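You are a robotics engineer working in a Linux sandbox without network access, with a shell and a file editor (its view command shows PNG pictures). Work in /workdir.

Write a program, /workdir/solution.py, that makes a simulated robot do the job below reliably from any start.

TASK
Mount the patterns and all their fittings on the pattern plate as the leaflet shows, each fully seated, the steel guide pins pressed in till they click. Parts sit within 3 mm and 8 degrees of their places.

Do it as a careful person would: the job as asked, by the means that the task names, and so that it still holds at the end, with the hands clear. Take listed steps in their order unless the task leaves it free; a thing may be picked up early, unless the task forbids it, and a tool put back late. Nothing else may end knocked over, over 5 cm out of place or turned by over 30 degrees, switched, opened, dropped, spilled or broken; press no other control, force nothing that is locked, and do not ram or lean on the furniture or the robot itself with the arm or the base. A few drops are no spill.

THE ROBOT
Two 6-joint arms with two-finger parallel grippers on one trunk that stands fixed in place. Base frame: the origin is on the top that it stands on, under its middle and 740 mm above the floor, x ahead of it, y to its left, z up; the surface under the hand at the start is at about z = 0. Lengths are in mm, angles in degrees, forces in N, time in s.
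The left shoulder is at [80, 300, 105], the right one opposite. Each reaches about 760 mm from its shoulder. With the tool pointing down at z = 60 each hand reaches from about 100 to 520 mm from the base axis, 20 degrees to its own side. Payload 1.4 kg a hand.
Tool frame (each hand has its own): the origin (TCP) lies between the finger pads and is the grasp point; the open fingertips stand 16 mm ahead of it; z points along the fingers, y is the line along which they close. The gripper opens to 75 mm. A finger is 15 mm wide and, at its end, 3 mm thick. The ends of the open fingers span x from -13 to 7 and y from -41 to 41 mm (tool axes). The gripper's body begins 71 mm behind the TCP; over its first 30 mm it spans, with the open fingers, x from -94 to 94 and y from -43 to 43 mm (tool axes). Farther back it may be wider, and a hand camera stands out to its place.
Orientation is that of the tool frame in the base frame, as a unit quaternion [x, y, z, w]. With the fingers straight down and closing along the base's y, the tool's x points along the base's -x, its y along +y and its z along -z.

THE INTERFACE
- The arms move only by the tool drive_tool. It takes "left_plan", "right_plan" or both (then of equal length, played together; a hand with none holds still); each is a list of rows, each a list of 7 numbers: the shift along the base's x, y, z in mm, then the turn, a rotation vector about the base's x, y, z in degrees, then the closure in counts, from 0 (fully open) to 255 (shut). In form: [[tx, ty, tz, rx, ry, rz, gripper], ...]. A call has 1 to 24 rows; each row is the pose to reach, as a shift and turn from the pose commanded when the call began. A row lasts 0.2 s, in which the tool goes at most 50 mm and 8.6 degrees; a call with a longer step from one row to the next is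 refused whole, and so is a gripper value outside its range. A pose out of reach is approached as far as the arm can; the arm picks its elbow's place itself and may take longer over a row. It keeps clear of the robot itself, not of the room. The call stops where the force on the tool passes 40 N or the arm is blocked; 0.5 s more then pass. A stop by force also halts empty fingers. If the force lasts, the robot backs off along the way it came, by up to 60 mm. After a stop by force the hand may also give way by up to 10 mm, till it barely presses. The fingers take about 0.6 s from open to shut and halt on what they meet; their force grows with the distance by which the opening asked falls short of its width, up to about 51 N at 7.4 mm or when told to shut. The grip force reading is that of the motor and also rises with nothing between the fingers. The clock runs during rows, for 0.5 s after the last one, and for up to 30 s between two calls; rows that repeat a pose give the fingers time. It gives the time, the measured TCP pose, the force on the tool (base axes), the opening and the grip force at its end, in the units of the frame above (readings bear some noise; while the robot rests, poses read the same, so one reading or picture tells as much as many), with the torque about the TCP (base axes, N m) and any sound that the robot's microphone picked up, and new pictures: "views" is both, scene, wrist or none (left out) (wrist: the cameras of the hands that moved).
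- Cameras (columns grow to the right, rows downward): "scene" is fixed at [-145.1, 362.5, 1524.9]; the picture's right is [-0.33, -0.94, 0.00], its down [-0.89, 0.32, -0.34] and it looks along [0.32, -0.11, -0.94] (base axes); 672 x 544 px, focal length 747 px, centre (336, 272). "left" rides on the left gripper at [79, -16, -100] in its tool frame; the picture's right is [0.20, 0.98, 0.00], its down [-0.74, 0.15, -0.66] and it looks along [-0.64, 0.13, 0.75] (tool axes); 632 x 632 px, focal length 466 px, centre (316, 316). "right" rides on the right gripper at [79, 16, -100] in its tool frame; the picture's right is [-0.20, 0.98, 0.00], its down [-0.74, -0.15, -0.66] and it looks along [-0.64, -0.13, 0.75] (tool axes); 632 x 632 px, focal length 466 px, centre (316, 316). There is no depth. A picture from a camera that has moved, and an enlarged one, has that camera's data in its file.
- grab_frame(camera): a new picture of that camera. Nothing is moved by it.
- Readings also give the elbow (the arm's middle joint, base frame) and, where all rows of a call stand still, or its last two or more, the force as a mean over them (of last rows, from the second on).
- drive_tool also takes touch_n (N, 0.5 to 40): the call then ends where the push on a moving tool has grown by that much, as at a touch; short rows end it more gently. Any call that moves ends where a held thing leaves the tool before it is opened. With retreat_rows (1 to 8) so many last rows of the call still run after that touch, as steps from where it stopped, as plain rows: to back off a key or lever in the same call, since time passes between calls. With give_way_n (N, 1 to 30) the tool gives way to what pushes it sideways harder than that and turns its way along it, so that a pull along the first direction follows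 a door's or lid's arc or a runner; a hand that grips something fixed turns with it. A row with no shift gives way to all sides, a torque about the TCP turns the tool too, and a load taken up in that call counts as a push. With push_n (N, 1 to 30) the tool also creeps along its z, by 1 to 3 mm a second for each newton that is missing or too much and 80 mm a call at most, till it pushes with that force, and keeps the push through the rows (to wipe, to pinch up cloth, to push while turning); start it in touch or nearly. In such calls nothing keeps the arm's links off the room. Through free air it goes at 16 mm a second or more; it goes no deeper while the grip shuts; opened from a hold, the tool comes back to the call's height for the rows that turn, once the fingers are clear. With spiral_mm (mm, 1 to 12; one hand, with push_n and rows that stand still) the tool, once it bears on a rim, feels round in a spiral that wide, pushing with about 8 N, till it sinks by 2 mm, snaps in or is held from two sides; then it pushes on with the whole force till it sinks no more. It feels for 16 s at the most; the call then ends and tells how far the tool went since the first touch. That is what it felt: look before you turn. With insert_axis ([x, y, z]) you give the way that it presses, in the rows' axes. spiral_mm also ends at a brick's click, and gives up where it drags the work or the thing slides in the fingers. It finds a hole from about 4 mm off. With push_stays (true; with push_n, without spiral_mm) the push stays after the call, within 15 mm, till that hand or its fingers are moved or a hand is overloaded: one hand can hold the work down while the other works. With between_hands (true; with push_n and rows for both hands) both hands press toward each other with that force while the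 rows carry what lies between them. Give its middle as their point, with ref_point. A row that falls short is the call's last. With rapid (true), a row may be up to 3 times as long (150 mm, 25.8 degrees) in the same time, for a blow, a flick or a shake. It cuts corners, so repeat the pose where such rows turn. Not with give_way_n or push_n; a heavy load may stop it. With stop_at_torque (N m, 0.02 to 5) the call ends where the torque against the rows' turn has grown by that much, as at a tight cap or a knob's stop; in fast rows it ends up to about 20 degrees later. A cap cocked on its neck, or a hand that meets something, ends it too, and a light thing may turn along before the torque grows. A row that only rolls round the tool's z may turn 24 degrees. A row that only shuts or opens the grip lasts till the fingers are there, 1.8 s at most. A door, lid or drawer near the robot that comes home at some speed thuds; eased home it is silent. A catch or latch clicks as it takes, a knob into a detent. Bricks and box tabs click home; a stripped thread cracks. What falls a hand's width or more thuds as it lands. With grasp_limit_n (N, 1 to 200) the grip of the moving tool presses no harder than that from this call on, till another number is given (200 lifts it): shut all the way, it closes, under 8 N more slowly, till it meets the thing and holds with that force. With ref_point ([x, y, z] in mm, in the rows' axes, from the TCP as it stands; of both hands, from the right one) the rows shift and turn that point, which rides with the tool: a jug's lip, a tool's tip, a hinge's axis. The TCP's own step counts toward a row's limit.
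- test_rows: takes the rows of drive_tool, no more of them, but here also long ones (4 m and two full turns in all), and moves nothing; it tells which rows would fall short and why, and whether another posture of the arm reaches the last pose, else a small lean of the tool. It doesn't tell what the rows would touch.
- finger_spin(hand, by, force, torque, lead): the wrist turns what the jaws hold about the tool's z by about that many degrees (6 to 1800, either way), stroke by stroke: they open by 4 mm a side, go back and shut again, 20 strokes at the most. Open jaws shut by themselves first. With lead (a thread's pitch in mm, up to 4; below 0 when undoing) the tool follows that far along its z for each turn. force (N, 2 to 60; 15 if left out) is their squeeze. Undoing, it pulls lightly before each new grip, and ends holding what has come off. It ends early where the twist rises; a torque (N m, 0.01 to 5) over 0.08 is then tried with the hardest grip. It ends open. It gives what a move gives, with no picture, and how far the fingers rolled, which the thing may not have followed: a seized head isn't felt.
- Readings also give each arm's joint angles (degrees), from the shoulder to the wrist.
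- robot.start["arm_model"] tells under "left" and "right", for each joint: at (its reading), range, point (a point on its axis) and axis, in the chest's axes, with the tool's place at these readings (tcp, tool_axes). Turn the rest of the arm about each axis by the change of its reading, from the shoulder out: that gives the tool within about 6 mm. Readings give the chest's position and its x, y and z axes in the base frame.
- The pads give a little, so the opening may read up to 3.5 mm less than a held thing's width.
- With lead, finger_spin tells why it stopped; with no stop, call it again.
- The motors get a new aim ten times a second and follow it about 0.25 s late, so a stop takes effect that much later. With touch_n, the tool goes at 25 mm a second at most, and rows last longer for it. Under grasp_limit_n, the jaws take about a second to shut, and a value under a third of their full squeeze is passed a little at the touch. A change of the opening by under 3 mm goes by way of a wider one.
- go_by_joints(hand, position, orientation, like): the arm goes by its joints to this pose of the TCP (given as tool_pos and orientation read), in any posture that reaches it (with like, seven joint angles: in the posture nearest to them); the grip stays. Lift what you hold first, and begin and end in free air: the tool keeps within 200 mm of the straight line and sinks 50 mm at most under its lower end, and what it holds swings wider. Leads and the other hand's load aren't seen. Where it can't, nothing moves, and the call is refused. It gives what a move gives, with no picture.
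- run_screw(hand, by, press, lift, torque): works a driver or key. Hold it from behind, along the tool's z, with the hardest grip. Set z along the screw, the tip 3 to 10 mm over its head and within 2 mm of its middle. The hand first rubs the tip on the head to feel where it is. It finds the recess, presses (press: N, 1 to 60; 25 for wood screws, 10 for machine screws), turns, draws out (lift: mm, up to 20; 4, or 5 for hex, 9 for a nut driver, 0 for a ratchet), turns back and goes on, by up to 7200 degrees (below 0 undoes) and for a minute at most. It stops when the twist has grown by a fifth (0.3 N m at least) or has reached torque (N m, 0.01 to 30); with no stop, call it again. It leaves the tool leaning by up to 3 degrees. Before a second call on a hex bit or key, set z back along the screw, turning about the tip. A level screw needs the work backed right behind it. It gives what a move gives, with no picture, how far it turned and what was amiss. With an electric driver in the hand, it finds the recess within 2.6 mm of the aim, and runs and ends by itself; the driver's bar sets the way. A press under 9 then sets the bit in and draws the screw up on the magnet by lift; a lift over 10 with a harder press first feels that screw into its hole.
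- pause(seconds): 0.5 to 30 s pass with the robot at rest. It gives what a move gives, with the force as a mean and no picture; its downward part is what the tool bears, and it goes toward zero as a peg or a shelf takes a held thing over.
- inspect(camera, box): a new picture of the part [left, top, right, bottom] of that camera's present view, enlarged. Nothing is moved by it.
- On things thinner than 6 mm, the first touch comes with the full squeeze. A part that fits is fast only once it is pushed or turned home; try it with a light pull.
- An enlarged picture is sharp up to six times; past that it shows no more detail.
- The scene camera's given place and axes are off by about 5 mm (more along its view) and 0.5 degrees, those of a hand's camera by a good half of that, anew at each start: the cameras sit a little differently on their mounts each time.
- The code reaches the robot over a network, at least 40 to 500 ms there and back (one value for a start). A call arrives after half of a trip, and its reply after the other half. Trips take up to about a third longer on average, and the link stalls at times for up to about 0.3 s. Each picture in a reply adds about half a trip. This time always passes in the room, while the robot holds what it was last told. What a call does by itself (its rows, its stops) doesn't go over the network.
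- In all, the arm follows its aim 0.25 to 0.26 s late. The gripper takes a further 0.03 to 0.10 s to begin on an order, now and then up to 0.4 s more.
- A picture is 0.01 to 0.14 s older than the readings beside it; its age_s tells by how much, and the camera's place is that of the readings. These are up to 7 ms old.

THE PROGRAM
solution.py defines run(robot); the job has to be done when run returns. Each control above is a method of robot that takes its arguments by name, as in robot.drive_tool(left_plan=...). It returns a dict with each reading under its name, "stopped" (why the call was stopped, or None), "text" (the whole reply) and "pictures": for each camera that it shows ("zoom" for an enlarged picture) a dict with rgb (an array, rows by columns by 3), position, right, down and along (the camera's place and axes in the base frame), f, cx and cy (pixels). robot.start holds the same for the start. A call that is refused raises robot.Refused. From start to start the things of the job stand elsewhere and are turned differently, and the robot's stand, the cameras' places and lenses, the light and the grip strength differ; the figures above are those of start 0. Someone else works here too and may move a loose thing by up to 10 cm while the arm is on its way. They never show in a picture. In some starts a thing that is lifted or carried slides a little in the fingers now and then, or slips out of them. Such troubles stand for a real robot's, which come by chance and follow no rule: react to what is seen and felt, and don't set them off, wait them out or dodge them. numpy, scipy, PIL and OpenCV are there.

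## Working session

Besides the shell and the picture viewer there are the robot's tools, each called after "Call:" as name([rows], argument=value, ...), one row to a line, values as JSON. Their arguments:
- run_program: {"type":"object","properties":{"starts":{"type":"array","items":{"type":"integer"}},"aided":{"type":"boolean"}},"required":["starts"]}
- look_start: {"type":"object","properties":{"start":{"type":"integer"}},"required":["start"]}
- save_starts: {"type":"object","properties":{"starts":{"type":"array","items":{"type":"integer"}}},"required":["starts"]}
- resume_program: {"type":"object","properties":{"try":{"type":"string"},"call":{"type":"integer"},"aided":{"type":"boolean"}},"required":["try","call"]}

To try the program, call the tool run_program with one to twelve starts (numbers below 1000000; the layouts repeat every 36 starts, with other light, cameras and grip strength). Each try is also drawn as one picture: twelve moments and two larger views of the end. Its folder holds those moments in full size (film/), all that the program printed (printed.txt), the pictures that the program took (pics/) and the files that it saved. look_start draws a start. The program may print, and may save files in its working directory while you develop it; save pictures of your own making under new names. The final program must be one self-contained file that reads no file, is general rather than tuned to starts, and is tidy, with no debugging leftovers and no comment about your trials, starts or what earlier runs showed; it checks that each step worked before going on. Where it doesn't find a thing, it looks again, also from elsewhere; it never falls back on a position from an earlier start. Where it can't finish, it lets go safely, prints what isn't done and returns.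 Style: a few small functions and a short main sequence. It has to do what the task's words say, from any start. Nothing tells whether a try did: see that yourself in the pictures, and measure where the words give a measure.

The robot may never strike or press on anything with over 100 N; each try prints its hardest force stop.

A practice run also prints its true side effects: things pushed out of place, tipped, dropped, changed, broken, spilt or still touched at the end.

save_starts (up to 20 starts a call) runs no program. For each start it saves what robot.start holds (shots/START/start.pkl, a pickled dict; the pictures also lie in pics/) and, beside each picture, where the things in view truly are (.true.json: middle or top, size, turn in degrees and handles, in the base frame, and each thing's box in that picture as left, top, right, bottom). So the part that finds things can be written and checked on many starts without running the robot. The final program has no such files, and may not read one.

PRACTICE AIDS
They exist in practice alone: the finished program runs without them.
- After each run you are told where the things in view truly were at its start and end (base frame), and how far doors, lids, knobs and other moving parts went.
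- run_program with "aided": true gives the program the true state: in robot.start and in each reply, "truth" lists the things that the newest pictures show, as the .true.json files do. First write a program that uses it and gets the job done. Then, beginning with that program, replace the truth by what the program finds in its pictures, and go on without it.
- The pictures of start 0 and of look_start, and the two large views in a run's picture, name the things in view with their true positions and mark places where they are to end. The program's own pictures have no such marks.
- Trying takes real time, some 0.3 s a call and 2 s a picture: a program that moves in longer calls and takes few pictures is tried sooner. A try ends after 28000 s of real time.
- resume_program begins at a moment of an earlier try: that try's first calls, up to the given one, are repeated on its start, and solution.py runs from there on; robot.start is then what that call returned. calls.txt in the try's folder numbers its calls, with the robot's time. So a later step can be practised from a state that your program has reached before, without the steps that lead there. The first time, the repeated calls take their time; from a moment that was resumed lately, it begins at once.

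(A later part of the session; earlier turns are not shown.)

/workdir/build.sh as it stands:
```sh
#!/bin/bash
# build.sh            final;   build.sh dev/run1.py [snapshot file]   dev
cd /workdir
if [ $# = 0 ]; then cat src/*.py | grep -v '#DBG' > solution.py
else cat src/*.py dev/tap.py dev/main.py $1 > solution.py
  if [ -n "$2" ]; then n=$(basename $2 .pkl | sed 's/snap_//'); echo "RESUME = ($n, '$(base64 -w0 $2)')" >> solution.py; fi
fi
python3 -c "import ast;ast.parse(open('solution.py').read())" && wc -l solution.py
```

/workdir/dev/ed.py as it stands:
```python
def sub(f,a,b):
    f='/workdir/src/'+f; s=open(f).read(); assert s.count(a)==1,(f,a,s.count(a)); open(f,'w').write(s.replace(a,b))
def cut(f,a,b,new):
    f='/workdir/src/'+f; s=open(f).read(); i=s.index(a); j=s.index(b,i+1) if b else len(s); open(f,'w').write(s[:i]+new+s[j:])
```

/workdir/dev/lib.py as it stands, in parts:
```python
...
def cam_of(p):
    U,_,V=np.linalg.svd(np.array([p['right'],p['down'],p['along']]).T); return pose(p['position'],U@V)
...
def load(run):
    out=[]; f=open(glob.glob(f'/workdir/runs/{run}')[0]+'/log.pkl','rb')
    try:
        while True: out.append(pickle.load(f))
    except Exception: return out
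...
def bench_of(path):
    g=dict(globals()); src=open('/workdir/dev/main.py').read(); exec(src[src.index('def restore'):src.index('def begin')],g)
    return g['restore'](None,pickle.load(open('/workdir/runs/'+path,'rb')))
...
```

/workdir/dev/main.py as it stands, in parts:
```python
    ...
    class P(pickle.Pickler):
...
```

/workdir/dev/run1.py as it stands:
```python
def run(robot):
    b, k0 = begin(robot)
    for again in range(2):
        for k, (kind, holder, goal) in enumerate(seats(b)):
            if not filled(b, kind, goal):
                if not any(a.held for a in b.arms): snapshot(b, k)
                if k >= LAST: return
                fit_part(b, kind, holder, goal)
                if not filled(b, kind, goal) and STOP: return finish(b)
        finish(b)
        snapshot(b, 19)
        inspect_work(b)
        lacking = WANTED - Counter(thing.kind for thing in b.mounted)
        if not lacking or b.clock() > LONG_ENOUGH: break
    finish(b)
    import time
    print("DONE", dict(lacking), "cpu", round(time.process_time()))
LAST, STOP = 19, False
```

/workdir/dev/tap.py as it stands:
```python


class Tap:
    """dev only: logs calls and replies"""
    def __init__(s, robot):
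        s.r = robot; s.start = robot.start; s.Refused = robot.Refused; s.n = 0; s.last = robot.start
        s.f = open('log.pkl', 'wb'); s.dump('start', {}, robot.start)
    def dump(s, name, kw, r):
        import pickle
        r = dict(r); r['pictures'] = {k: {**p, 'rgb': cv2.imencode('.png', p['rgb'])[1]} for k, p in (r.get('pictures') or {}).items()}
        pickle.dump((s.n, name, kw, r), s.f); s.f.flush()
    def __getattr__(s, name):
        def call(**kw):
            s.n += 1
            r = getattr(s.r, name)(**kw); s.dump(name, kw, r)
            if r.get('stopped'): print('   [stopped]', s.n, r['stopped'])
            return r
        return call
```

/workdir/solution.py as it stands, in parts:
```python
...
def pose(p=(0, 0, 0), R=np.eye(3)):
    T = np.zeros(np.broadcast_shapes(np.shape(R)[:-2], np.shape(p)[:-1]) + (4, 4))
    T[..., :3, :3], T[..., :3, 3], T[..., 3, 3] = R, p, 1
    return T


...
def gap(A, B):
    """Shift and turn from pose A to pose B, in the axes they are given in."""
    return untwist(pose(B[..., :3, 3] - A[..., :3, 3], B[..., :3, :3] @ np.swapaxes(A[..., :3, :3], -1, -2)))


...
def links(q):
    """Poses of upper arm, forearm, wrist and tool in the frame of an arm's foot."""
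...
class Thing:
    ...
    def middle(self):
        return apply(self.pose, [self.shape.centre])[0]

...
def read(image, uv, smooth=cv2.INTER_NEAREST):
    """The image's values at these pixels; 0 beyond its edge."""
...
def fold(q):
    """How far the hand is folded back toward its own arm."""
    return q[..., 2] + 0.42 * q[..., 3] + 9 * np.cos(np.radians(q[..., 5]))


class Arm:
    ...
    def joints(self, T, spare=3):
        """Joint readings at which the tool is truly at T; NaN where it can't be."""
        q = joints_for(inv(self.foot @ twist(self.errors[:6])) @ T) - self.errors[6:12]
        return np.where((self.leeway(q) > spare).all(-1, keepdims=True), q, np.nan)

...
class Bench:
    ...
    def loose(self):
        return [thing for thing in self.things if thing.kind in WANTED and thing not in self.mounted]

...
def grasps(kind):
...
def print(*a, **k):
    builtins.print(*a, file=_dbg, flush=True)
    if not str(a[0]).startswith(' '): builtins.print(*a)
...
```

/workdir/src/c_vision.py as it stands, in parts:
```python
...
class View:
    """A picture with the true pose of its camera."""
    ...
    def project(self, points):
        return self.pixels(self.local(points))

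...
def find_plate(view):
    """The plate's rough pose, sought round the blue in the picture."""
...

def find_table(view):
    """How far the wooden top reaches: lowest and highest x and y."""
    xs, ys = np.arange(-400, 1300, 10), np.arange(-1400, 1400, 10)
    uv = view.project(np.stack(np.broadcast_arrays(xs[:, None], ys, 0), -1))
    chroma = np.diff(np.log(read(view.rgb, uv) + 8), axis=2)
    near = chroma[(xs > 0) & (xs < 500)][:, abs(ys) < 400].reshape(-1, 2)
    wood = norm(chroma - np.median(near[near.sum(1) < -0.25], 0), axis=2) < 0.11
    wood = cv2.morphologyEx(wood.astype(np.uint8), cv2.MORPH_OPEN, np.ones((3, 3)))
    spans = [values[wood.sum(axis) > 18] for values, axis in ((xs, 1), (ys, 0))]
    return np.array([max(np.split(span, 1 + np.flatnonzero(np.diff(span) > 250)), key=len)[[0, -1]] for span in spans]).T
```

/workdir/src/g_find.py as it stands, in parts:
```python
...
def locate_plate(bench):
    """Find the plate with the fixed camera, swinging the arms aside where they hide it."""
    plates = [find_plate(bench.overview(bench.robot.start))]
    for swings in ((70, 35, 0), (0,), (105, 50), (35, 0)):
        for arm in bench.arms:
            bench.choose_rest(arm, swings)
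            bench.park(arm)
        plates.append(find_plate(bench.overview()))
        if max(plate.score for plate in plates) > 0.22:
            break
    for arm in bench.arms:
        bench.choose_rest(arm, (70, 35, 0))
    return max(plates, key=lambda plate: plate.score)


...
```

Call:
resume_program(try="050_start56", call=200)

```text
start 56: the program ran to its end; ended at 807 s after 406 calls; force stops 0; side effects: none; picture: runs/054_start56/film.png
truly, at the start (base frame, mm): flange pattern middle [166.0, 450.0, 17.0], turned -51.0 degrees; wheel pattern middle [438.0, 293.0, 16.0], turned -155.0 degrees; bearing pattern middle [-34.0, 212.0, 25.0], turned 15.0 degrees; lever pattern middle [470.0, 502.0, 16.0], turned 92.0 degrees; sprue base middle [560.0, -136.0, 13.0], turned 1.0 degrees; runner bar middle [29.0, 499.0, 12.0], turned 28.0 degrees; runner bar middle [370.0, 582.0, 12.0], turned -55.0 degrees; gate block middle [445.0, -72.0, 9.0], turned -135.0 degrees; gate block middle [363.0, -437.0, 9.0], turned 50.0 degrees; gate block middle [227.0, -167.0, 9.0], turned -92.0 degrees; gate block middle [412.0, 40.0, 9.0], turned 99.0 degrees; core print middle [339.0, -369.0, 16.0], turned 7.0 degrees; core print middle [242.0, -123.0, 16.0], turned 24.0 degrees; riser pin middle [462.0, -13.0, 31.0], turned -143.0 degrees; riser pin middle [-19.0, -259.0, 31.0], turned -153.0 degrees; sprue pin middle [369.0, -153.0, 41.0], turned -94.0 degrees
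truly, at the end (base frame, mm): flange pattern middle [166.0, 450.0, 17.0], turned -51.0 degrees; wheel pattern middle [438.0, 293.0, 16.0], turned -155.0 degrees; bearing pattern middle [-34.0, 212.0, 25.0], turned 15.0 degrees; lever pattern middle [470.0, 502.0, 16.0], turned 92.0 degrees; sprue base middle [560.0, -136.0, 13.0], turned 1.0 degrees; runner bar middle [29.0, 499.0, 12.0], turned 28.0 degrees; runner bar middle [370.0, 582.0, 12.0], turned -55.0 degrees; gate block middle [445.0, -72.0, 9.0], turned -135.0 degrees; gate block middle [363.0, -437.0, 9.0], turned 50.0 degrees; gate block middle [227.0, -167.0, 9.0], turned -92.0 degrees; gate block middle [412.0, 40.0, 9.0], turned 99.0 degrees; core print middle [339.0, -369.0, 16.0], turned 7.0 degrees; core print middle [38.0, 94.0, 16.0], turned -103.0 degrees; core print middle [242.0, -123.0, 16.0], turned 24.0 degrees; riser pin middle [161.0, -420.0, 31.0], turned -110.0 degrees; riser pin middle [-19.0, -259.0, 31.0], turned -153.0 degrees
plan 202 355 [ -10.1 -260.    31. ] inf left True [nan nan nan nan nan nan]
plan 394 532 [ -12.1 -260.5   31. ] inf left True [nan nan nan nan nan nan]
plan 566 577 [470.2 -11.8  31. ] 2.450168053209136 right True [ 23.  50.  57.  73. -22.  97.]
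taken 591 27.0
set down [ 170. -420.   -0.]
```

```bash
cd /workdir && cp dev/final_051.py solution.py; cat > /tmp/p.py <<'E'
exec(open('/workdir/dev/lib.py').read())
import re
L=load('054_start56'); C=Counter(); k=0
for n,name,kw,rep in L:
    if name=='test_rows' and 200<n<356:
        m=re.findall(r'row ([\d, ]+)\(row \d+: (.*?); short by ([\d.]+)',rep['text'])
        C[(next(iter(kw)),m[0][0].strip(),m[0][1][:40]) if m else rep['text'][:30]]+=1
        if m and m[0][0].strip()=='21': k+=1; print(m[0][2],end=' ')
print(); print(*C.most_common(14),sep='\n')
b=bench_of('050_start56/snap_200.pkl'); arm=b.arms[1]
t=[t for t in b.loose() if t.kind=='riser pin' and t.middle[0]<50][0]
o=grasps('riser pin'); tools=t.pose@o.tool; q=arm.joints(tools); ok=np.flatnonzero(~np.isnan(q[:,0])&(abs(q[:,5])<8))
for k in ok[np.argsort(fold(q[ok]))][:6]:
    print(q[k].round(), 'model r,z',norm(tools[k,:2,3]-(60,-300)).round(),tools[k,2,3].round(),'read r,z',norm(links(q[k])[3][:2,3]).round(),links(q[k])[3][2,3].round())
E
python3 /tmp/p.py
```

```text
20.0 21.0 19.0 18.0 24.0 15.0 18.0 15.0 17.0 19.0 17.0 16.0 
(('right_plan', '20, 21', "the arm would meet the robot's body"), 53)
(('right_plan', '19, 20, 21', "the arm would meet the robot's body"), 33)
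(('right_plan', '21', "the arm would meet the robot's body"), 12)
(('right_plan', '10, 11, 12, 13, 14, 15, 16, 17, 18, 19, 20, 21', "the arm would meet the robot's body"), 9)
('every row is in reach', 8)
(('right_plan', '13, 14, 15, 16, 17, 18, 19, 20, 21', "the arm would meet the robot's body"), 6)
(('right_plan', '12, 13, 14, 15, 16, 17, 20, 21', "the arm would meet the robot's body"), 3)
(('right_plan', '13, 14, 15, 16, 17, 20, 21', "the arm would meet the robot's body"), 3)
(('right_plan', '11, 12, 13, 14, 15, 16, 17, 18, 19, 20, 21', "the arm would meet the robot's body"), 3)
(('right_plan', '16, 17, 20, 21', "the arm would meet the robot's body"), 3)
(('right_plan', '11, 12, 13, 14, 15, 16, 17, 18, 20, 21', "the arm would meet the robot's body"), 2)
(('right_plan', '9, 10, 11, 12, 13, 14, 15, 16, 17, 18, 21', "the arm would meet the robot's body"), 2)
(('right_plan', '18, 19, 20, 21', "the arm would meet the robot's body"), 2)
(('right_plan', '10, 11, 12, 13, 14, 15, 16, 17, 18, 21', "the arm would meet the robot's body"), 2)
[159.  33. 125.  84.   3.  -5.] model r,z 84.0 36.0 read r,z 79.0 48.0
[148.  24. 126.  82.  -2.  -3.] model r,z 91.0 37.0 read r,z 84.0 49.0
[128.  33. 126.  84. -10.   1.] model r,z 87.0 36.0 read r,z 84.0 48.0
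[148.  23. 126.  83.  -2.  -3.] model r,z 91.0 45.0 read r,z 84.0 57.0
[159.  24. 127.  81.   2.  -6.] model r,z 91.0 37.0 read r,z 83.0 49.0
[138.  24. 127.  81.  -5.  -0.] model r,z 91.0 37.0 read r,z 84.0 49.0
```

```bash
cd /workdir && ./build.sh && diff dev/final_051.py solution.py; cp solution.py dev/final_055.py
```

```text
2106 solution.py
682c682,684
<         way = way * (0, 1, 1, 1, 1, 1) + (self.aim[0], 0, spare, 0, 0, 0)
---
>         way = way + (0, 0, spare, 0, 0, 0)
>         if norm(links(way[-1])[3][:2, 3]) > 115:  # the yaw only matters close to the arm's foot
>             way[:, 0] = self.aim[0]
```

Call:
run_program(starts=[751,4003,5004,6005])

```text
start 751: the program ran to its end; ended at 2601 s after 1241 calls; force stops 0; side effects: none; picture: runs/055_start751/film.png
truly, at the start (base frame, mm): flange pattern middle [432.0, 521.0, 17.0], turned -35.0 degrees; wheel pattern middle [184.0, 315.0, 16.0], turned 43.0 degrees; bearing pattern middle [283.0, 698.0, 25.0], turned 165.0 degrees; lever pattern middle [610.0, 540.0, 16.0], turned -63.0 degrees; sprue base middle [615.0, -47.0, 13.0], turned -141.0 degrees; runner bar middle [281.0, 550.0, 12.0], turned 177.0 degrees; runner bar middle [440.0, 705.0, 12.0], turned 137.0 degrees; gate block middle [292.0, -249.0, 9.0], turned -60.0 degrees; gate block middle [587.0, -151.0, 9.0], turned -6.0 degrees; gate block middle [97.0, 132.0, 9.0], turned -6.0 degrees; gate block middle [122.0, -253.0, 9.0], turned 173.0 degrees; core print middle [516.0, 79.0, 16.0], turned 169.0 degrees; core print middle [203.0, -214.0, 16.0], turned 50.0 degrees; core print middle [204.0, 178.0, 16.0], turned 117.0 degrees; riser pin middle [92.0, 58.0, 31.0], turned -175.0 degrees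; riser pin middle [90.0, -58.0, 31.0], turned 56.0 degrees
truly, at the end (base frame, mm): flange pattern middle [413.0, 298.0, 31.0], turned -90.0 degrees; wheel pattern middle [414.0, 142.0, 30.0], turned 65.0 degrees; bearing pattern middle [295.0, 299.0, 39.0], turned -90.0 degrees; lever pattern middle [292.0, 120.0, 30.0], turned -89.0 degrees; sprue base middle [350.0, 220.0, 27.0], turned -107.0 degrees; runner bar middle [349.0, 126.0, 26.0], turned -90.0 degrees; runner bar middle [350.0, 315.0, 26.0], turned 90.0 degrees; gate block middle [327.0, 142.0, 23.0], turned -90.0 degrees; gate block middle [372.0, 297.0, 23.0], turned 89.0 degrees; gate block middle [327.0, 298.0, 23.0], turned 90.0 degrees; gate block middle [373.0, 142.0, 23.0], turned -90.0 degrees; core print middle [413.0, 142.0, 50.0], turned 173.0 degrees; core print middle [291.0, 142.0, 50.0], turned 100.0 degrees; core print middle [413.0, 298.0, 53.0], turned -125.0 degrees; riser pin middle [349.0, 72.0, 57.0], turned 141.0 degrees; riser pin middle [350.0, 368.0, 57.0], turned -49.0 degrees
All parts are mounted.

start 4003: the program ran to its end; ended at 1798 s after 929 calls; force stops 0; side effects: none; picture: runs/055_start4003/film.png
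truly, at the start (base frame, mm): bearing pattern middle [463.0, 582.0, 25.0], turned -108.0 degrees; lever pattern middle [609.0, 603.0, 16.0], turned 71.0 degrees; sprue base middle [503.0, 41.0, 13.0], turned 77.0 degrees; runner bar middle [125.0, 688.0, 12.0], turned 170.0 degrees; runner bar middle [504.0, 718.0, 12.0], turned -15.0 degrees; gate block middle [155.0, 239.0, 9.0], turned -137.0 degrees; gate block middle [191.0, 125.0, 9.0], turned 15.0 degrees; gate block middle [512.0, 356.0, 9.0], turned -6.0 degrees; gate block middle [180.0, 61.0, 9.0], turned 109.0 degrees; core print middle [193.0, 1.0, 16.0], turned -11.0 degrees; core print middle [586.0, -25.0, 16.0], turned 31.0 degrees; core print middle [217.0, -156.0, 16.0], turned -87.0 degrees; riser pin middle [261.0, 68.0, 31.0], turned -70.0 degrees; riser pin middle [387.0, 54.0, 31.0], turned -6.0 degrees; sprue pin middle [625.0, 47.0, 41.0], turned 32.0 degrees; guide pin middle [197.0, 262.0, 32.0], turned -60.0 degrees
truly, at the end (base frame, mm): flange pattern middle [412.0, 398.0, 31.0], turned -90.0 degrees; wheel pattern middle [414.0, 242.0, 30.0], turned -62.0 degrees; bearing pattern middle [295.0, 397.0, 39.0], turned -90.0 degrees; lever pattern middle [292.0, 219.0, 30.0], turned -89.0 degrees; sprue base middle [350.0, 320.0, 27.0], turned 42.0 degrees; runner bar middle [350.0, 226.0, 26.0], turned -89.0 degrees; runner bar middle [349.0, 414.0, 26.0], turned 90.0 degrees; gate block middle [372.0, 397.0, 23.0], turned 90.0 degrees; gate block middle [327.0, 242.0, 23.0], turned 91.0 degrees; gate block middle [327.0, 398.0, 23.0], turned 90.0 degrees; gate block middle [372.0, 241.0, 23.0], turned 91.0 degrees; core print middle [411.0, 398.0, 53.0], turned 77.0 degrees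; core print middle [414.0, 242.0, 50.0], turned 53.0 degrees; core print middle [291.0, 242.0, 50.0], turned -32.0 degrees; riser pin middle [349.0, 468.0, 57.0], turned 23.0 degrees; riser pin middle [350.0, 172.0, 57.0], turned -12.0 degrees
All parts are mounted.

start 5004: the program ran to its end; ended at 1760 s after 949 calls; force stops 0; side effects: none; picture: runs/055_start5004/film.png
truly, at the start (base frame, mm): flange pattern middle [271.0, 380.0, 17.0], turned 100.0 degrees; wheel pattern middle [398.0, 654.0, 16.0], turned 43.0 degrees; bearing pattern middle [381.0, 383.0, 25.0], turned 74.0 degrees; lever pattern middle [616.0, 411.0, 16.0], turned 152.0 degrees; sprue base middle [509.0, 19.0, 13.0], turned 135.0 degrees; runner bar middle [224.0, 547.0, 12.0], turned 110.0 degrees; runner bar middle [496.0, 494.0, 12.0], turned -180.0 degrees; gate block middle [289.0, -127.0, 9.0], turned -97.0 degrees; gate block middle [131.0, 3.0, 9.0], turned -137.0 degrees; gate block middle [601.0, -269.0, 9.0], turned -162.0 degrees; gate block middle [187.0, 21.0, 9.0], turned 173.0 degrees; core print middle [366.0, -368.0, 16.0], turned -62.0 degrees; core print middle [129.0, -93.0, 16.0], turned -13.0 degrees; core print middle [398.0, -123.0, 16.0], turned -45.0 degrees; riser pin middle [568.0, -170.0, 31.0], turned -110.0 degrees; riser pin middle [543.0, -409.0, 31.0], turned -20.0 degrees
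truly, at the end (base frame, mm): flange pattern middle [412.0, 198.0, 31.0], turned 90.0 degrees; wheel pattern middle [414.0, 42.0, 30.0], turned -33.0 degrees; bearing pattern middle [295.0, 197.0, 39.0], turned -90.0 degrees; lever pattern middle [291.0, 19.0, 30.0], turned -90.0 degrees; sprue base middle [349.0, 120.0, 27.0], turned -171.0 degrees; runner bar middle [350.0, 214.0, 26.0], turned 90.0 degrees; runner bar middle [350.0, 26.0, 26.0], turned -90.0 degrees; gate block middle [327.0, 41.0, 23.0], turned -90.0 degrees; gate block middle [373.0, 198.0, 23.0], turned -90.0 degrees; gate block middle [372.0, 41.0, 23.0], turned -90.0 degrees; gate block middle [327.0, 197.0, 23.0], turned -90.0 degrees; core print middle [291.0, 41.0, 50.0], turned 10.0 degrees; core print middle [414.0, 42.0, 50.0], turned 64.0 degrees; core print middle [411.0, 198.0, 53.0], turned -31.0 degrees; riser pin middle [350.0, -28.0, 57.0], turned -82.0 degrees; riser pin middle [350.0, 267.0, 57.0], turned 55.0 degrees
All parts are mounted.

start 6005: the program ran to its end; ended at 41 s after 22 calls; force stops 0; side effects: none; picture: runs/055_start6005/film.png
truly, at the start (base frame, mm): flange pattern middle [126.0, 455.0, 17.0], turned 76.0 degrees; wheel pattern middle [393.0, 837.0, 16.0], turned 72.0 degrees; bearing pattern middle [364.0, 592.0, 25.0], turned 26.0 degrees; lever pattern middle [481.0, 708.0, 16.0], turned 49.0 degrees; sprue base middle [663.0, 18.0, 13.0], turned 131.0 degrees; runner bar middle [223.0, 591.0, 12.0], turned 38.0 degrees; runner bar middle [540.0, 556.0, 12.0], turned 89.0 degrees; gate block middle [273.0, 62.0, 9.0], turned 48.0 degrees; gate block middle [506.0, 24.0, 9.0], turned 87.0 degrees; gate block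 middle [528.0, 232.0, 9.0], turned -94.0 degrees; gate block middle [511.0, 181.0, 9.0], turned 65.0 degrees; core print middle [173.0, 81.0, 16.0], turned -37.0 degrees; core print middle [176.0, -40.0, 16.0], turned 11.0 degrees; core print middle [524.0, -108.0, 16.0], turned 82.0 degrees; riser pin middle [230.0, -217.0, 14.0], turned -66.0 degrees; riser pin middle [327.0, -181.0, 31.0], turned -136.0 degrees
truly, at the end (base frame, mm): flange pattern middle [126.0, 455.0, 17.0], turned 76.0 degrees; wheel pattern middle [393.0, 837.0, 16.0], turned 72.0 degrees; bearing pattern middle [364.0, 592.0, 25.0], turned 26.0 degrees; lever pattern middle [481.0, 708.0, 16.0], turned 49.0 degrees; sprue base middle [663.0, 18.0, 13.0], turned 131.0 degrees; runner bar middle [223.0, 591.0, 12.0], turned 38.0 degrees; runner bar middle [540.0, 556.0, 12.0], turned 89.0 degrees; gate block middle [273.0, 62.0, 9.0], turned 48.0 degrees; gate block middle [506.0, 24.0, 9.0], turned 87.0 degrees; gate block middle [528.0, 232.0, 9.0], turned -94.0 degrees; gate block middle [511.0, 181.0, 9.0], turned 65.0 degrees; core print middle [173.0, 81.0, 16.0], turned -37.0 degrees; core print middle [176.0, -40.0, 16.0], turned 11.0 degrees; core print middle [524.0, -108.0, 16.0], turned 82.0 degrees; riser pin middle [230.0, -217.0, 14.0], turned -66.0 degrees; riser pin middle [327.0, -181.0, 31.0], turned -136.0 degrees
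The work was interrupted: no free way for the arm.
The work was interrupted: no free way for the arm.
The work was interrupted: no free way for the arm.
The hands are not yet clear: no free way for the arm.
The hands are not yet clear: no free way for the arm.
The hands are not yet clear: no free way for the arm.
The hands are not yet clear: no free way for the arm.
Not mounted: runner bar, runner bar, sprue base, flange pattern, wheel pattern, bearing pattern, lever pattern, gate block, gate block, gate block, gate block, core print, core print, core print, sprue pin, riser pin, riser pin, guide pin, guide pin
```

```bash
cd /workdir; cat runs/055_start6005/calls.txt | tr '\n' ';'; ls runs/055_start6005/pics; cat > /tmp/p.py <<'E'
exec(open('/workdir/dev/lib.py').read())
f=sorted(glob.glob('runs/055_start6005/pics/*scene.png'))
for g in f:
    p=json.load(open(g[:-4]+'.json')); p['rgb']=cv2.imread(g)[...,::-1]
    if 'f' not in p: print(p.keys()); break
    v=View(p,cam_of(p)); P=find_plate(v); print(g[-14:],p['position'],find_table(v).ravel(),P.pose[:2,3],P.score)
E
timeout 100 python3 /tmp/p.py
```

```text
1 2.2 s drive_tool;2 4.5 s drive_tool;3 8.1 s drive_tool;4 10.8 s drive_tool;5 10.9 s grab_frame;6 11.9 s grab_frame;7 15.7 s drive_tool;8 17.5 s drive_tool;9 18.7 s grab_frame;10 19.8 s grab_frame;11 23.4 s drive_tool;12 24.7 s drive_tool;13 25.5 s grab_frame;14 26.6 s grab_frame;15 29.9 s drive_tool;16 31.0 s drive_tool;17 33.4 s drive_tool;18 34.4 s drive_tool;19 36.8 s drive_tool;20 37.9 s drive_tool;21 40.1 s drive_tool;22 41.2 s drive_tool;000_left.json
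000_left.png
000_right.json
000_right.png
000_scene.json
000_scene.png
006_scene.json
006_scene.png
007_scene.json
007_scene.png
011_scene.json
011_scene.png
012_scene.json
012_scene.png
015_scene.json
015_scene.png
016_scene.json
016_scene.png
/000_scene.png [7.5, 283.3, 1213.7] [ 450 -130  790  -10] [348. 160.] 0.092452615
/006_scene.png [7.5, 283.3, 1213.7] [240 540 800 910] [ 312. -182.] 0.07239772
/007_scene.png [7.5, 283.3, 1213.7] [240 540 800 890] [ 312. -182.] 0.07222622
/011_scene.png [7.5, 283.3, 1213.7] [ 440 -130  800  -10] [ 312. -182.] 0.07261111
/012_scene.png [7.5, 283.3, 1213.7] [ 430 -130  800  -10] [ 312. -182.] 0.07284897
/015_scene.png [7.5, 283.3, 1213.7] [ 440 -130  800  -10] [ 432. -424.] 0.07647553
/016_scene.png [7.5, 283.3, 1213.7] [ 600 -130  800  -10] [ 432. -424.] 0.07544288
```

View /workdir/runs/055_start6005/film.png

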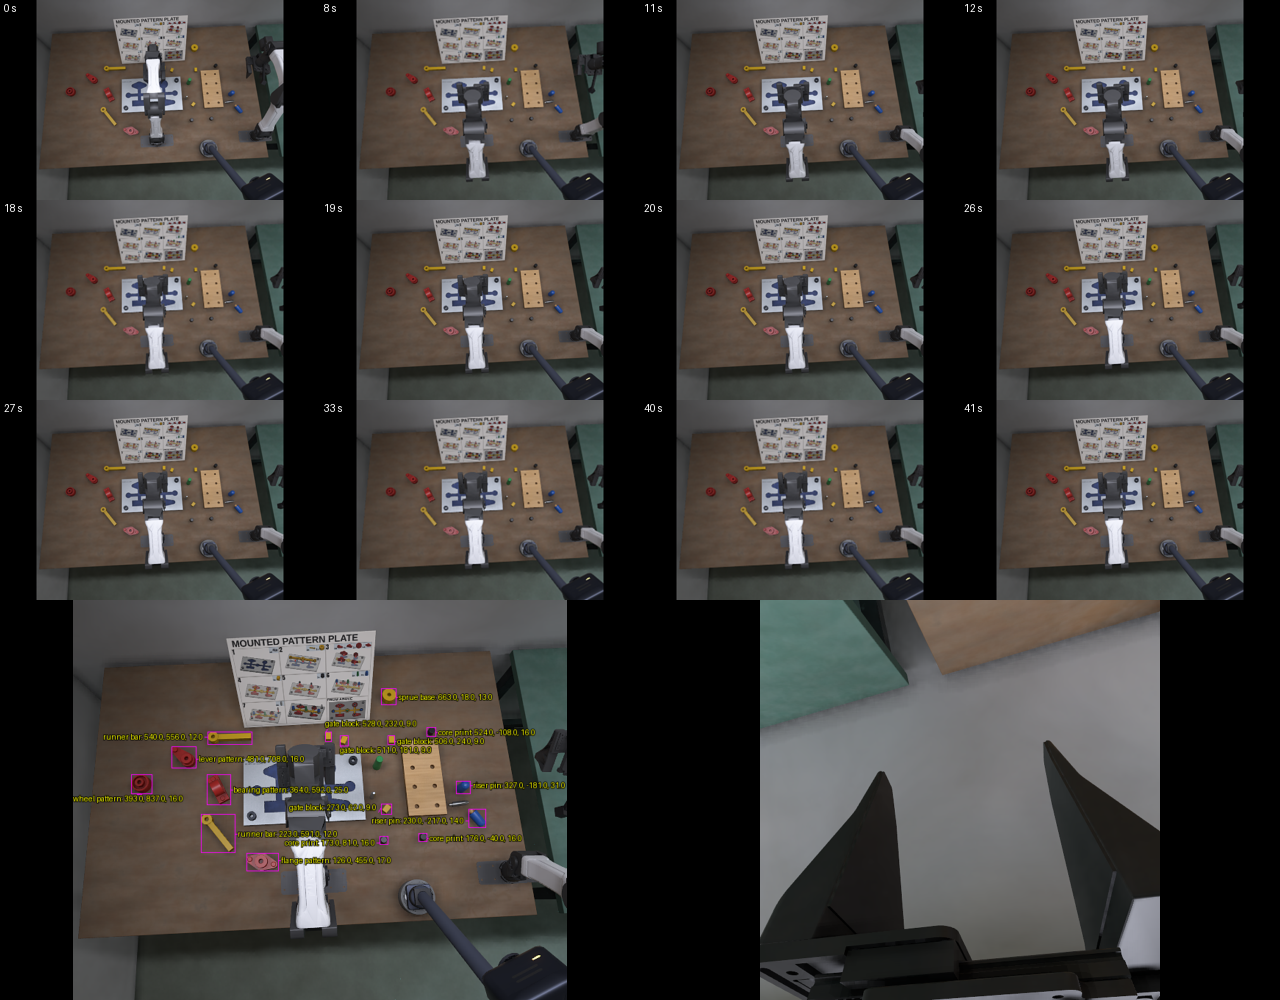

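```bash
cd /workdir && cat > /tmp/p.py <<'E'
exec(open('/workdir/dev/lib.py').read())
def views():
    for g in sorted(glob.glob('runs/055_start6005/pics/*scene.png'))[:3:2]:
        p=json.load(open(g[:-4]+'.json')); p['rgb']=cv2.imread(g)[...,::-1]; yield 6005,View(p,cam_of(p))
    for s in sorted(map(int,os.listdir('shots')),key=lambda s:(s%36,s)):
        p=pickle.load(open(f'shots/{s}/start.pkl','rb'))['pictures']['scene']; yield s,View(p,cam_of(p))
def new_table(view):
    xs, ys = np.arange(-400, 1300, 10), np.arange(-1400, 1400, 10)
    uv = view.project(np.stack(np.broadcast_arrays(xs[:, None], ys, 0), -1))
    chroma = np.diff(np.log(read(cv2.blur(view.rgb, (3, 3)), uv) + 8), axis=2)
    near = chroma[(xs > 0) & (xs < 500)][:, abs(ys) < 400].reshape(-1, 2)
    wood = norm(chroma - np.median(near[near.sum(1) < -0.25], 0), axis=2) < 0.11
    wood = cv2.morphologyEx(wood.astype(np.uint8), cv2.MORPH_OPEN, np.ones((3, 3)))
    spans = [values[wood.sum(axis) > 18] for values, axis in ((xs, 1), (ys, 0))]
    return np.array([max(np.split(span, 1 + np.flatnonzero(np.diff(span) > 250)), key=len)[[0, -1]] for span in spans]).T
for k,(s,v) in enumerate(views()):
    xs, ys = np.arange(-400, 1300, 10), np.arange(-1400, 1400, 10)
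    uv = v.project(np.stack(np.broadcast_arrays(xs[:, None], ys, 0), -1)); rgb=read(v.rgb, uv)
    chroma = np.diff(np.log(rgb + 8), axis=2)
    near = chroma[(xs > 0) & (xs < 500)][:, abs(ys) < 400].reshape(-1, 2); sel=near[near.sum(1) < -0.25]
    if k<2:
        print(s,'ref',np.median(sel,0),len(sel)/len(near),'median all',np.median(near,0),'pct sum',np.percentile(near.sum(1),[5,20,40,60,80]))
        for x,y in ((200,800),(700,700),(100,-150),(700,-200),(-150,300),(900,300),(300,-450),(400,-80)):
            i,j=(x+400)//10,(y+1400)//10; print('  ',x,y,rgb[i-1:i+2,j-1:j+2].mean((0,1)),chroma[i-1:i+2,j-1:j+2].mean((0,1)),chroma[i-2:i+3,j-2:j+3].std((0,1)))
    else: print(s,np.median(sel,0).sum().round(2),end='; ')
E
timeout 100 python3 /tmp/p.py
```

```text
6005 ref [-0.13 -0.23] 0.10436579695169207 median all [-0.09 -0.09] pct sum [-0.36 -0.22 -0.2  -0.16  0.16]
   200 800 [84.63 75.65 66.85] [-0.1  -0.11] [0.01 0.01]
   700 700 [73.45 66.66 59.86] [-0.09 -0.1 ] [0.01 0.01]
   100 -150 [95.34 85.62 76.89] [-0.1 -0.1] [0.01 0.01]
   700 -200 [85.33 75.84 66.37] [-0.11 -0.12] [0.01 0.01]
   -150 300 [62.97 72.74 70.58] [ 0.13 -0.03] [0.01 0.01]
   900 300 [137.78 143.44 150.41] [0.04 0.05] [0.01 0.01]
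   300 -450 [39.57 43.59 45.1 ] [0.06 0.03] [0.12 0.04]
   400 -80 [172.16 149.91 117.91] [-0.13 -0.23] [0.01 0.01]
6005 ref [-0.13 -0.22] 0.09971583570136916 median all [-0.09 -0.09] pct sum [-0.35 -0.22 -0.2  -0.16  0.17]
   200 800 [85.78 76.66 67.95] [-0.1  -0.11] [0.01 0.01]
   700 700 [74.1  67.5  60.53] [-0.08 -0.1 ] [0.01 0.01]
   100 -150 [100.45  90.87  81.85] [-0.09 -0.1 ] [0.01 0.01]
   700 -200 [86.64 76.93 67.52] [-0.11 -0.12] [0.01 0.01]
   -150 300 [134.91 146.39 157.38] [0.09 0.05] [0.03 0.05]
   900 300 [139.13 145.17 151.73] [0.04 0.04] [0.01 0.01]
   300 -450 [ 73.44 103.08 102.08] [ 0.31 -0.01] [0.02 0.02]
   400 -80 [180.84 157.31 124.91] [-0.13 -0.22] [0.01 0.01]
0 -0.42; 72 -0.4; 108 -0.37; 1 -0.41; 37 -0.54; 73 -0.4; 109 -0.54; 2 -0.33; 38 -0.38; 74 -0.47; 110 -0.29; 3 -0.47; 39 -0.38; 75 -0.49; 111 -0.4; 4 -0.41; 40 -0.33; 76 -0.38; 112 -0.32; 5 -0.42; 41 -0.49; 77 -0.42; 113 -0.48; 6 -0.45; 78 -0.46; 114 -0.52; 7 -0.44; 43 -0.42; 79 -0.35; 115 -0.38; 8 -0.48; 44 -0.37; 80 -0.49; 116 -0.39; 9 -0.38; 45 -0.38; 81 -0.44; 10 -0.43; 46 -0.28; 82 -0.44; 11 -0.62; 47 -0.43; 83 -0.31; 12 -0.32; 48 -0.39; 84 -0.46; 13 -0.45; 49 -0.36; 85 -0.49; 14 -0.44; 50 -0.36; 86 -0.5; 15 -0.29; 51 -0.34; 87 -0.4; 16 -0.48; 52 -0.44; 88 -0.41; 17 -0.43; 53 -0.39; 89 -0.49; 18 -0.42; 54 -0.5; 90 -0.38; 19 -0.35; 55 -0.53; 91 -0.53; 20 -0.52; 56 -0.37; 92 -0.49; 128 -0.44; 164 -0.35; 200 -0.28; 21 -0.36; 57 -0.47; 93 -0.4; 22 -0.3; 94 -0.41; 23 -0.44; 59 -0.47; 95 -0.4; 60 -0.38; 96 -0.41; 61 -0.59; 97 -0.36; 62 -0.44; 98 -0.54; 63 -0.4; 99 -0.32; 64 -0.35; 100 -0.45; 65 -0.43; 101 -0.43; 66 -0.32; 102 -0.45; 103 -0.51; 68 -0.47; 104 -0.42; 69 -0.36; 105 -0.42; 70 -0.32; 106 -0.44; 71 -0.49; 107 -0.39; 
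```

```bash
cd /workdir && cat > /tmp/e.py <<'E'
exec(open('/workdir/dev/ed.py').read())
sub('c_vision.py','''    wood = norm(chroma - np.median(near[near.sum(1) < -0.25], 0), axis=2) < 0.11
''','''    warm = near[near.sum(1) < -0.05][::3]
    commonest = warm[(norm(warm[:, None] - warm, axis=2) < 0.05).sum(1).argmax()]
    wood = norm(chroma - commonest, axis=2) < 0.11
''')
sub('g_find.py','((70, 35, 0), (0,), (105, 50), (35, 0))','((70, 35, 0), (0,), (105, 50, 0), (35, 0))')
E
python3 /tmp/e.py; cat > /tmp/p.py <<'E'
exec(open('/workdir/dev/lib.py').read())
old={}; exec(open('dev/final_055.py').read(),old)
def views():
    for g in sorted(glob.glob('runs/055_start6005/pics/*scene.png'))[:3:2]:
        p=json.load(open(g[:-4]+'.json')); p['rgb']=cv2.imread(g)[...,::-1]; yield 6005,p
    for s in sorted(map(int,os.listdir('shots')),key=lambda s:(s%36,s)):
        yield s,pickle.load(open(f'shots/{s}/start.pkl','rb'))['pictures']['scene']
n=0; worst=Counter()
for s,p in views():
    v=View(p,cam_of(p)); a,b=old['find_table'](v).ravel(),find_table(v).ravel(); n+=1
    if abs(a-b).max()>20: print(s,a,b)
    for cast in ((0.92,1,1.08),(1.08,1,0.92)):
        w=View({**p,'rgb':p['rgb']*np.array(cast)*0.8},cam_of(p))
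        try: c=find_table(w).ravel()
        except Exception as e: c=b*0
        if abs(c-b).max()>60: worst[cast]+=1; print('   cast',cast[0],s,b,c)
print(n,worst)
E
timeout 110 python3 /tmp/p.py
```

```text
6005 [ 450 -130  790  -10] [ -70 -350  810  990]
   cast 0.92 6005 [ -70 -350  810  990] [ -400 -1400  1290  1390]
6005 [240 540 800 890] [ -70 -350  810  990]
   cast 0.92 6005 [ -70 -350  810  990] [ -400 -1400  1290  1390]
   cast 1.08 108 [ -70 -560  830  810] [ -400 -1400  1290  1390]
37 [ -70 -750  830  590] [ -400 -1400  1290  1390]
   cast 0.92 37 [ -400 -1400  1290  1390] [ -70 -750  830  590]
   cast 1.08 37 [ -400 -1400  1290  1390] [-400 -460 1290 1390]
   cast 0.92 110 [ -70 -540  820  760] [ -400 -1400  1290  1390]
   cast 1.08 113 [ -70 -520  800  820] [-150 -270 1290 1390]
   cast 1.08 116 [ -60 -670  840  660] [-400 -440 1290 1390]
   cast 0.92 46 [ -70 -450  820  900] [ -400 -1400  1290  1390]
   cast 0.92 83 [ -60 -530  850  840] [ -400 -1400  1290  1390]
   cast 0.92 15 [ -60 -460  840  890] [ -400 -1400  1290  1390]
56 [-170 -610  730  780] [-170 -560  740  800]
   cast 0.92 56 [-170 -560  740  800] [ -400 -1400  1290   800]
   cast 1.08 56 [-170 -560  740  800] [ -400 -1400  1290  1390]
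   cast 1.08 128 [-170 -570  690  770] [-400 -160 1290 1390]
   cast 0.92 200 [-160 -540  740  810] [ -400 -1400  1290  1390]
57 [ -60 -770  850  660] [ -400 -1400  1290  1390]
   cast 0.92 57 [ -400 -1400  1290  1390] [ -60 -770  850  660]
   cast 1.08 57 [ -400 -1400  1290  1390] [-360 -530 1290 1390]
   cast 1.08 60 [ -70 -450  770  890] [ -70 -450  660  890]
106 Counter({(0.92, 1, 1.08): 10, (1.08, 1, 0.92): 8})
```

```bash
cd /workdir && cat > /tmp/e.py <<'E'
exec(open('/workdir/dev/ed.py').read())
cut('c_vision.py','def find_table(view):',None,'''def longest_run(values):
    """The first and the last of the longest run of values without a wide gap."""
    run = max(np.split(values, 1 + np.flatnonzero(np.diff(values) > 250)), key=len)
    return run[[0, -1]] if len(run) else (0, 0)


def find_table(view):
    """How far the wooden top reaches: lowest and highest x and y. Paler wood is tried till it runs under both arms."""
    xs, ys = np.arange(-400, 1300, 10), np.arange(-1400, 1400, 10)
    uv = view.project(np.stack(np.broadcast_arrays(xs[:, None], ys, 0), -1))
    chroma = np.diff(np.log(read(view.rgb, uv) + 8), axis=2)
    near = chroma[(xs > 0) & (xs < 500)][:, abs(ys) < 400].reshape(-1, 2)
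    for warmth in (0.25, 0.17, 0.1, 0.03):
        wood = norm(chroma - np.median(near[near.sum(1) < -warmth], 0), axis=2) < 0.11
        wood = cv2.morphologyEx(wood * read(view.open, uv), cv2.MORPH_OPEN, np.ones((3, 3)))
        table = np.transpose([longest_run(values[wood.sum(axis) > 18]) for values, axis in ((xs, 1), (ys, 0))])
        if (table[0] < (60, -250)).all() and (table[1] > (600, 250)).all():
            break
    return table
''')
E
python3 /tmp/e.py; timeout 110 python3 /tmp/p.py; ./build.sh; diff dev/final_055.py solution.py | head -50
```

```text
6005 [ 450 -130  790  -10] [ -70 -350  810  990]
6005 [240 540 800 890] [ -70 -350  810  990]
   cast 0.92 60 [ -70 -450  770  890] [ -70 -450  660  890]
   cast 1.08 60 [ -70 -450  770  890] [ -70 -450  660  890]
106 Counter({(0.92, 1, 1.08): 1, (1.08, 1, 0.92): 1})
2115 solution.py
567a568,573
> def longest_run(values):
>     """The first and the last of the longest run of values without a wide gap."""
>     run = max(np.split(values, 1 + np.flatnonzero(np.diff(values) > 250)), key=len)
>     return run[[0, -1]] if len(run) else (0, 0)
> 
> 
569c575
<     """How far the wooden top reaches: lowest and highest x and y."""
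---
>     """How far the wooden top reaches: lowest and highest x and y. Paler wood is tried till it runs under both arms."""
574,577c580,586
<     wood = norm(chroma - np.median(near[near.sum(1) < -0.25], 0), axis=2) < 0.11
<     wood = cv2.morphologyEx(wood.astype(np.uint8), cv2.MORPH_OPEN, np.ones((3, 3)))
<     spans = [values[wood.sum(axis) > 18] for values, axis in ((xs, 1), (ys, 0))]
<     return np.array([max(np.split(span, 1 + np.flatnonzero(np.diff(span) > 250)), key=len)[[0, -1]] for span in spans]).T
---
>     for warmth in (0.25, 0.17, 0.1, 0.03):
>         wood = norm(chroma - np.median(near[near.sum(1) < -warmth], 0), axis=2) < 0.11
>         wood = cv2.morphologyEx(wood * read(view.open, uv), cv2.MORPH_OPEN, np.ones((3, 3)))
>         table = np.transpose([longest_run(values[wood.sum(axis) > 18]) for values, axis in ((xs, 1), (ys, 0))])
>         if (table[0] < (60, -250)).all() and (table[1] > (600, 250)).all():
>             break
>     return table
1412c1421
<     for swings in ((70, 35, 0), (0,), (105, 50), (35, 0)):
---
>     for swings in ((70, 35, 0), (0,), (105, 50, 0), (35, 0)):
```

Call:
run_program(starts=[6005,7006])

```text
start 6005: the program ran to its end; ended at 3970 s after 2083 calls; force stops 0; side effects: none; picture: runs/056_start6005/film.png
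truly, at the start (base frame, mm): flange pattern middle [126.0, 455.0, 17.0], turned 76.0 degrees; wheel pattern middle [393.0, 837.0, 16.0], turned 72.0 degrees; bearing pattern middle [364.0, 592.0, 25.0], turned 26.0 degrees; lever pattern middle [481.0, 708.0, 16.0], turned 49.0 degrees; sprue base middle [663.0, 18.0, 13.0], turned 131.0 degrees; runner bar middle [223.0, 591.0, 12.0], turned 38.0 degrees; runner bar middle [540.0, 556.0, 12.0], turned 89.0 degrees; gate block middle [273.0, 62.0, 9.0], turned 48.0 degrees; gate block middle [506.0, 24.0, 9.0], turned 87.0 degrees; gate block middle [528.0, 232.0, 9.0], turned -94.0 degrees; gate block middle [511.0, 181.0, 9.0], turned 65.0 degrees; core print middle [173.0, 81.0, 16.0], turned -37.0 degrees; core print middle [176.0, -40.0, 16.0], turned 11.0 degrees; core print middle [524.0, -108.0, 16.0], turned 82.0 degrees; riser pin middle [230.0, -217.0, 14.0], turned -66.0 degrees; riser pin middle [327.0, -181.0, 31.0], turned -136.0 degrees
truly, at the end (base frame, mm): flange pattern middle [412.0, 398.0, 31.0], turned -90.0 degrees; wheel pattern middle [414.0, 242.0, 30.0], turned -3.0 degrees; bearing pattern middle [295.0, 398.0, 39.0], turned 90.0 degrees; lever pattern middle [291.0, 220.0, 30.0], turned -91.0 degrees; sprue base middle [350.0, 320.0, 27.0], turned -72.0 degrees; runner bar middle [350.0, 414.0, 26.0], turned 90.0 degrees; runner bar middle [349.0, 226.0, 26.0], turned -90.0 degrees; gate block middle [327.0, 243.0, 23.0], turned 90.0 degrees; gate block middle [373.0, 242.0, 23.0], turned 90.0 degrees; gate block middle [327.0, 399.0, 23.0], turned -90.0 degrees; gate block middle [372.0, 398.0, 23.0], turned 90.0 degrees; core print middle [411.0, 398.0, 53.0], turned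 36.0 degrees; core print middle [291.0, 242.0, 50.0], turned -78.0 degrees; core print middle [414.0, 242.0, 50.0], turned 97.0 degrees; riser pin middle [368.0, 588.0, 14.0], turned 126.0 degrees; riser pin middle [349.0, 172.0, 57.0], turned -109.0 degrees
A riser pin could not be mounted: it stayed out of reach.
A guide pin could not be mounted: it slipped out of the fingers; it is nowhere to be seen; it is not where it was.
Not mounted: riser pin, guide pin

start 7006: the program ran to its end; ended at 1681 s after 925 calls; force stops 0; side effects: none; picture: runs/056_start7006/film.png
truly, at the start (base frame, mm): flange pattern middle [157.0, -20.0, 17.0], turned 94.0 degrees; wheel pattern middle [317.0, 192.0, 16.0], turned -93.0 degrees; bearing pattern middle [132.0, 132.0, 25.0], turned 19.0 degrees; lever pattern middle [419.0, 95.0, 16.0], turned 68.0 degrees; sprue base middle [676.0, -531.0, 13.0], turned -130.0 degrees; runner bar middle [545.0, 173.0, 12.0], turned 172.0 degrees; runner bar middle [471.0, 327.0, 12.0], turned 10.0 degrees; gate block middle [188.0, -385.0, 9.0], turned -20.0 degrees; gate block middle [229.0, -465.0, 9.0], turned 23.0 degrees; gate block middle [178.0, -547.0, 9.0], turned 25.0 degrees; gate block middle [499.0, -141.0, 9.0], turned -17.0 degrees; core print middle [118.0, -227.0, 16.0], turned -68.0 degrees; core print middle [305.0, -449.0, 16.0], turned 4.0 degrees; core print middle [584.0, -621.0, 16.0], turned 92.0 degrees; riser pin middle [658.0, -395.0, 31.0], turned -15.0 degrees; riser pin middle [237.0, -648.0, 31.0], turned 172.0 degrees
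truly, at the end (base frame, mm): flange pattern middle [412.0, -102.0, 31.0], turned 89.0 degrees; wheel pattern middle [414.0, -258.0, 30.0], turned -148.0 degrees; bearing pattern middle [295.0, -102.0, 39.0], turned 90.0 degrees; lever pattern middle [291.0, -280.0, 30.0], turned -91.0 degrees; sprue base middle [350.0, -180.0, 27.0], turned -54.0 degrees; runner bar middle [349.0, -275.0, 26.0], turned -90.0 degrees; runner bar middle [349.0, -86.0, 26.0], turned 90.0 degrees; gate block middle [372.0, -102.0, 23.0], turned -90.0 degrees; gate block middle [327.0, -259.0, 23.0], turned 90.0 degrees; gate block middle [372.0, -259.0, 23.0], turned 90.0 degrees; gate block middle [326.0, -103.0, 23.0], turned -90.0 degrees; core print middle [412.0, -102.0, 53.0], turned 52.0 degrees; core print middle [414.0, -259.0, 50.0], turned 50.0 degrees; core print middle [291.0, -257.0, 50.0], turned 79.0 degrees; riser pin middle [349.0, -328.0, 57.0], turned -16.0 degrees; riser pin middle [349.0, -32.0, 57.0], turned -79.0 degrees
All parts are mounted.
```

```bash
cd /workdir && cmp solution.py runs/056_start7006/solution.py && echo same; python3 -c "
import cv2,numpy as np
R=['051_start319','051_start113','051_start1000','051_start2001','051_start3002','055_start751','055_start4003','055_start5004','056_start7006','056_start6005']
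I=[]
for r in R:
    i=cv2.imread(f'runs/{r}/film.png')[600:1000,73:567].copy(); cv2.putText(i,r[4:],(4,18),0,.6,(0,255,255),2); I.append(i)
I+=[I[0]*0]*2
cv2.imwrite('v/a.png',np.vstack([np.hstack(I[k:k+4]) for k in (0,4,8)]))"
```

```text
same
```

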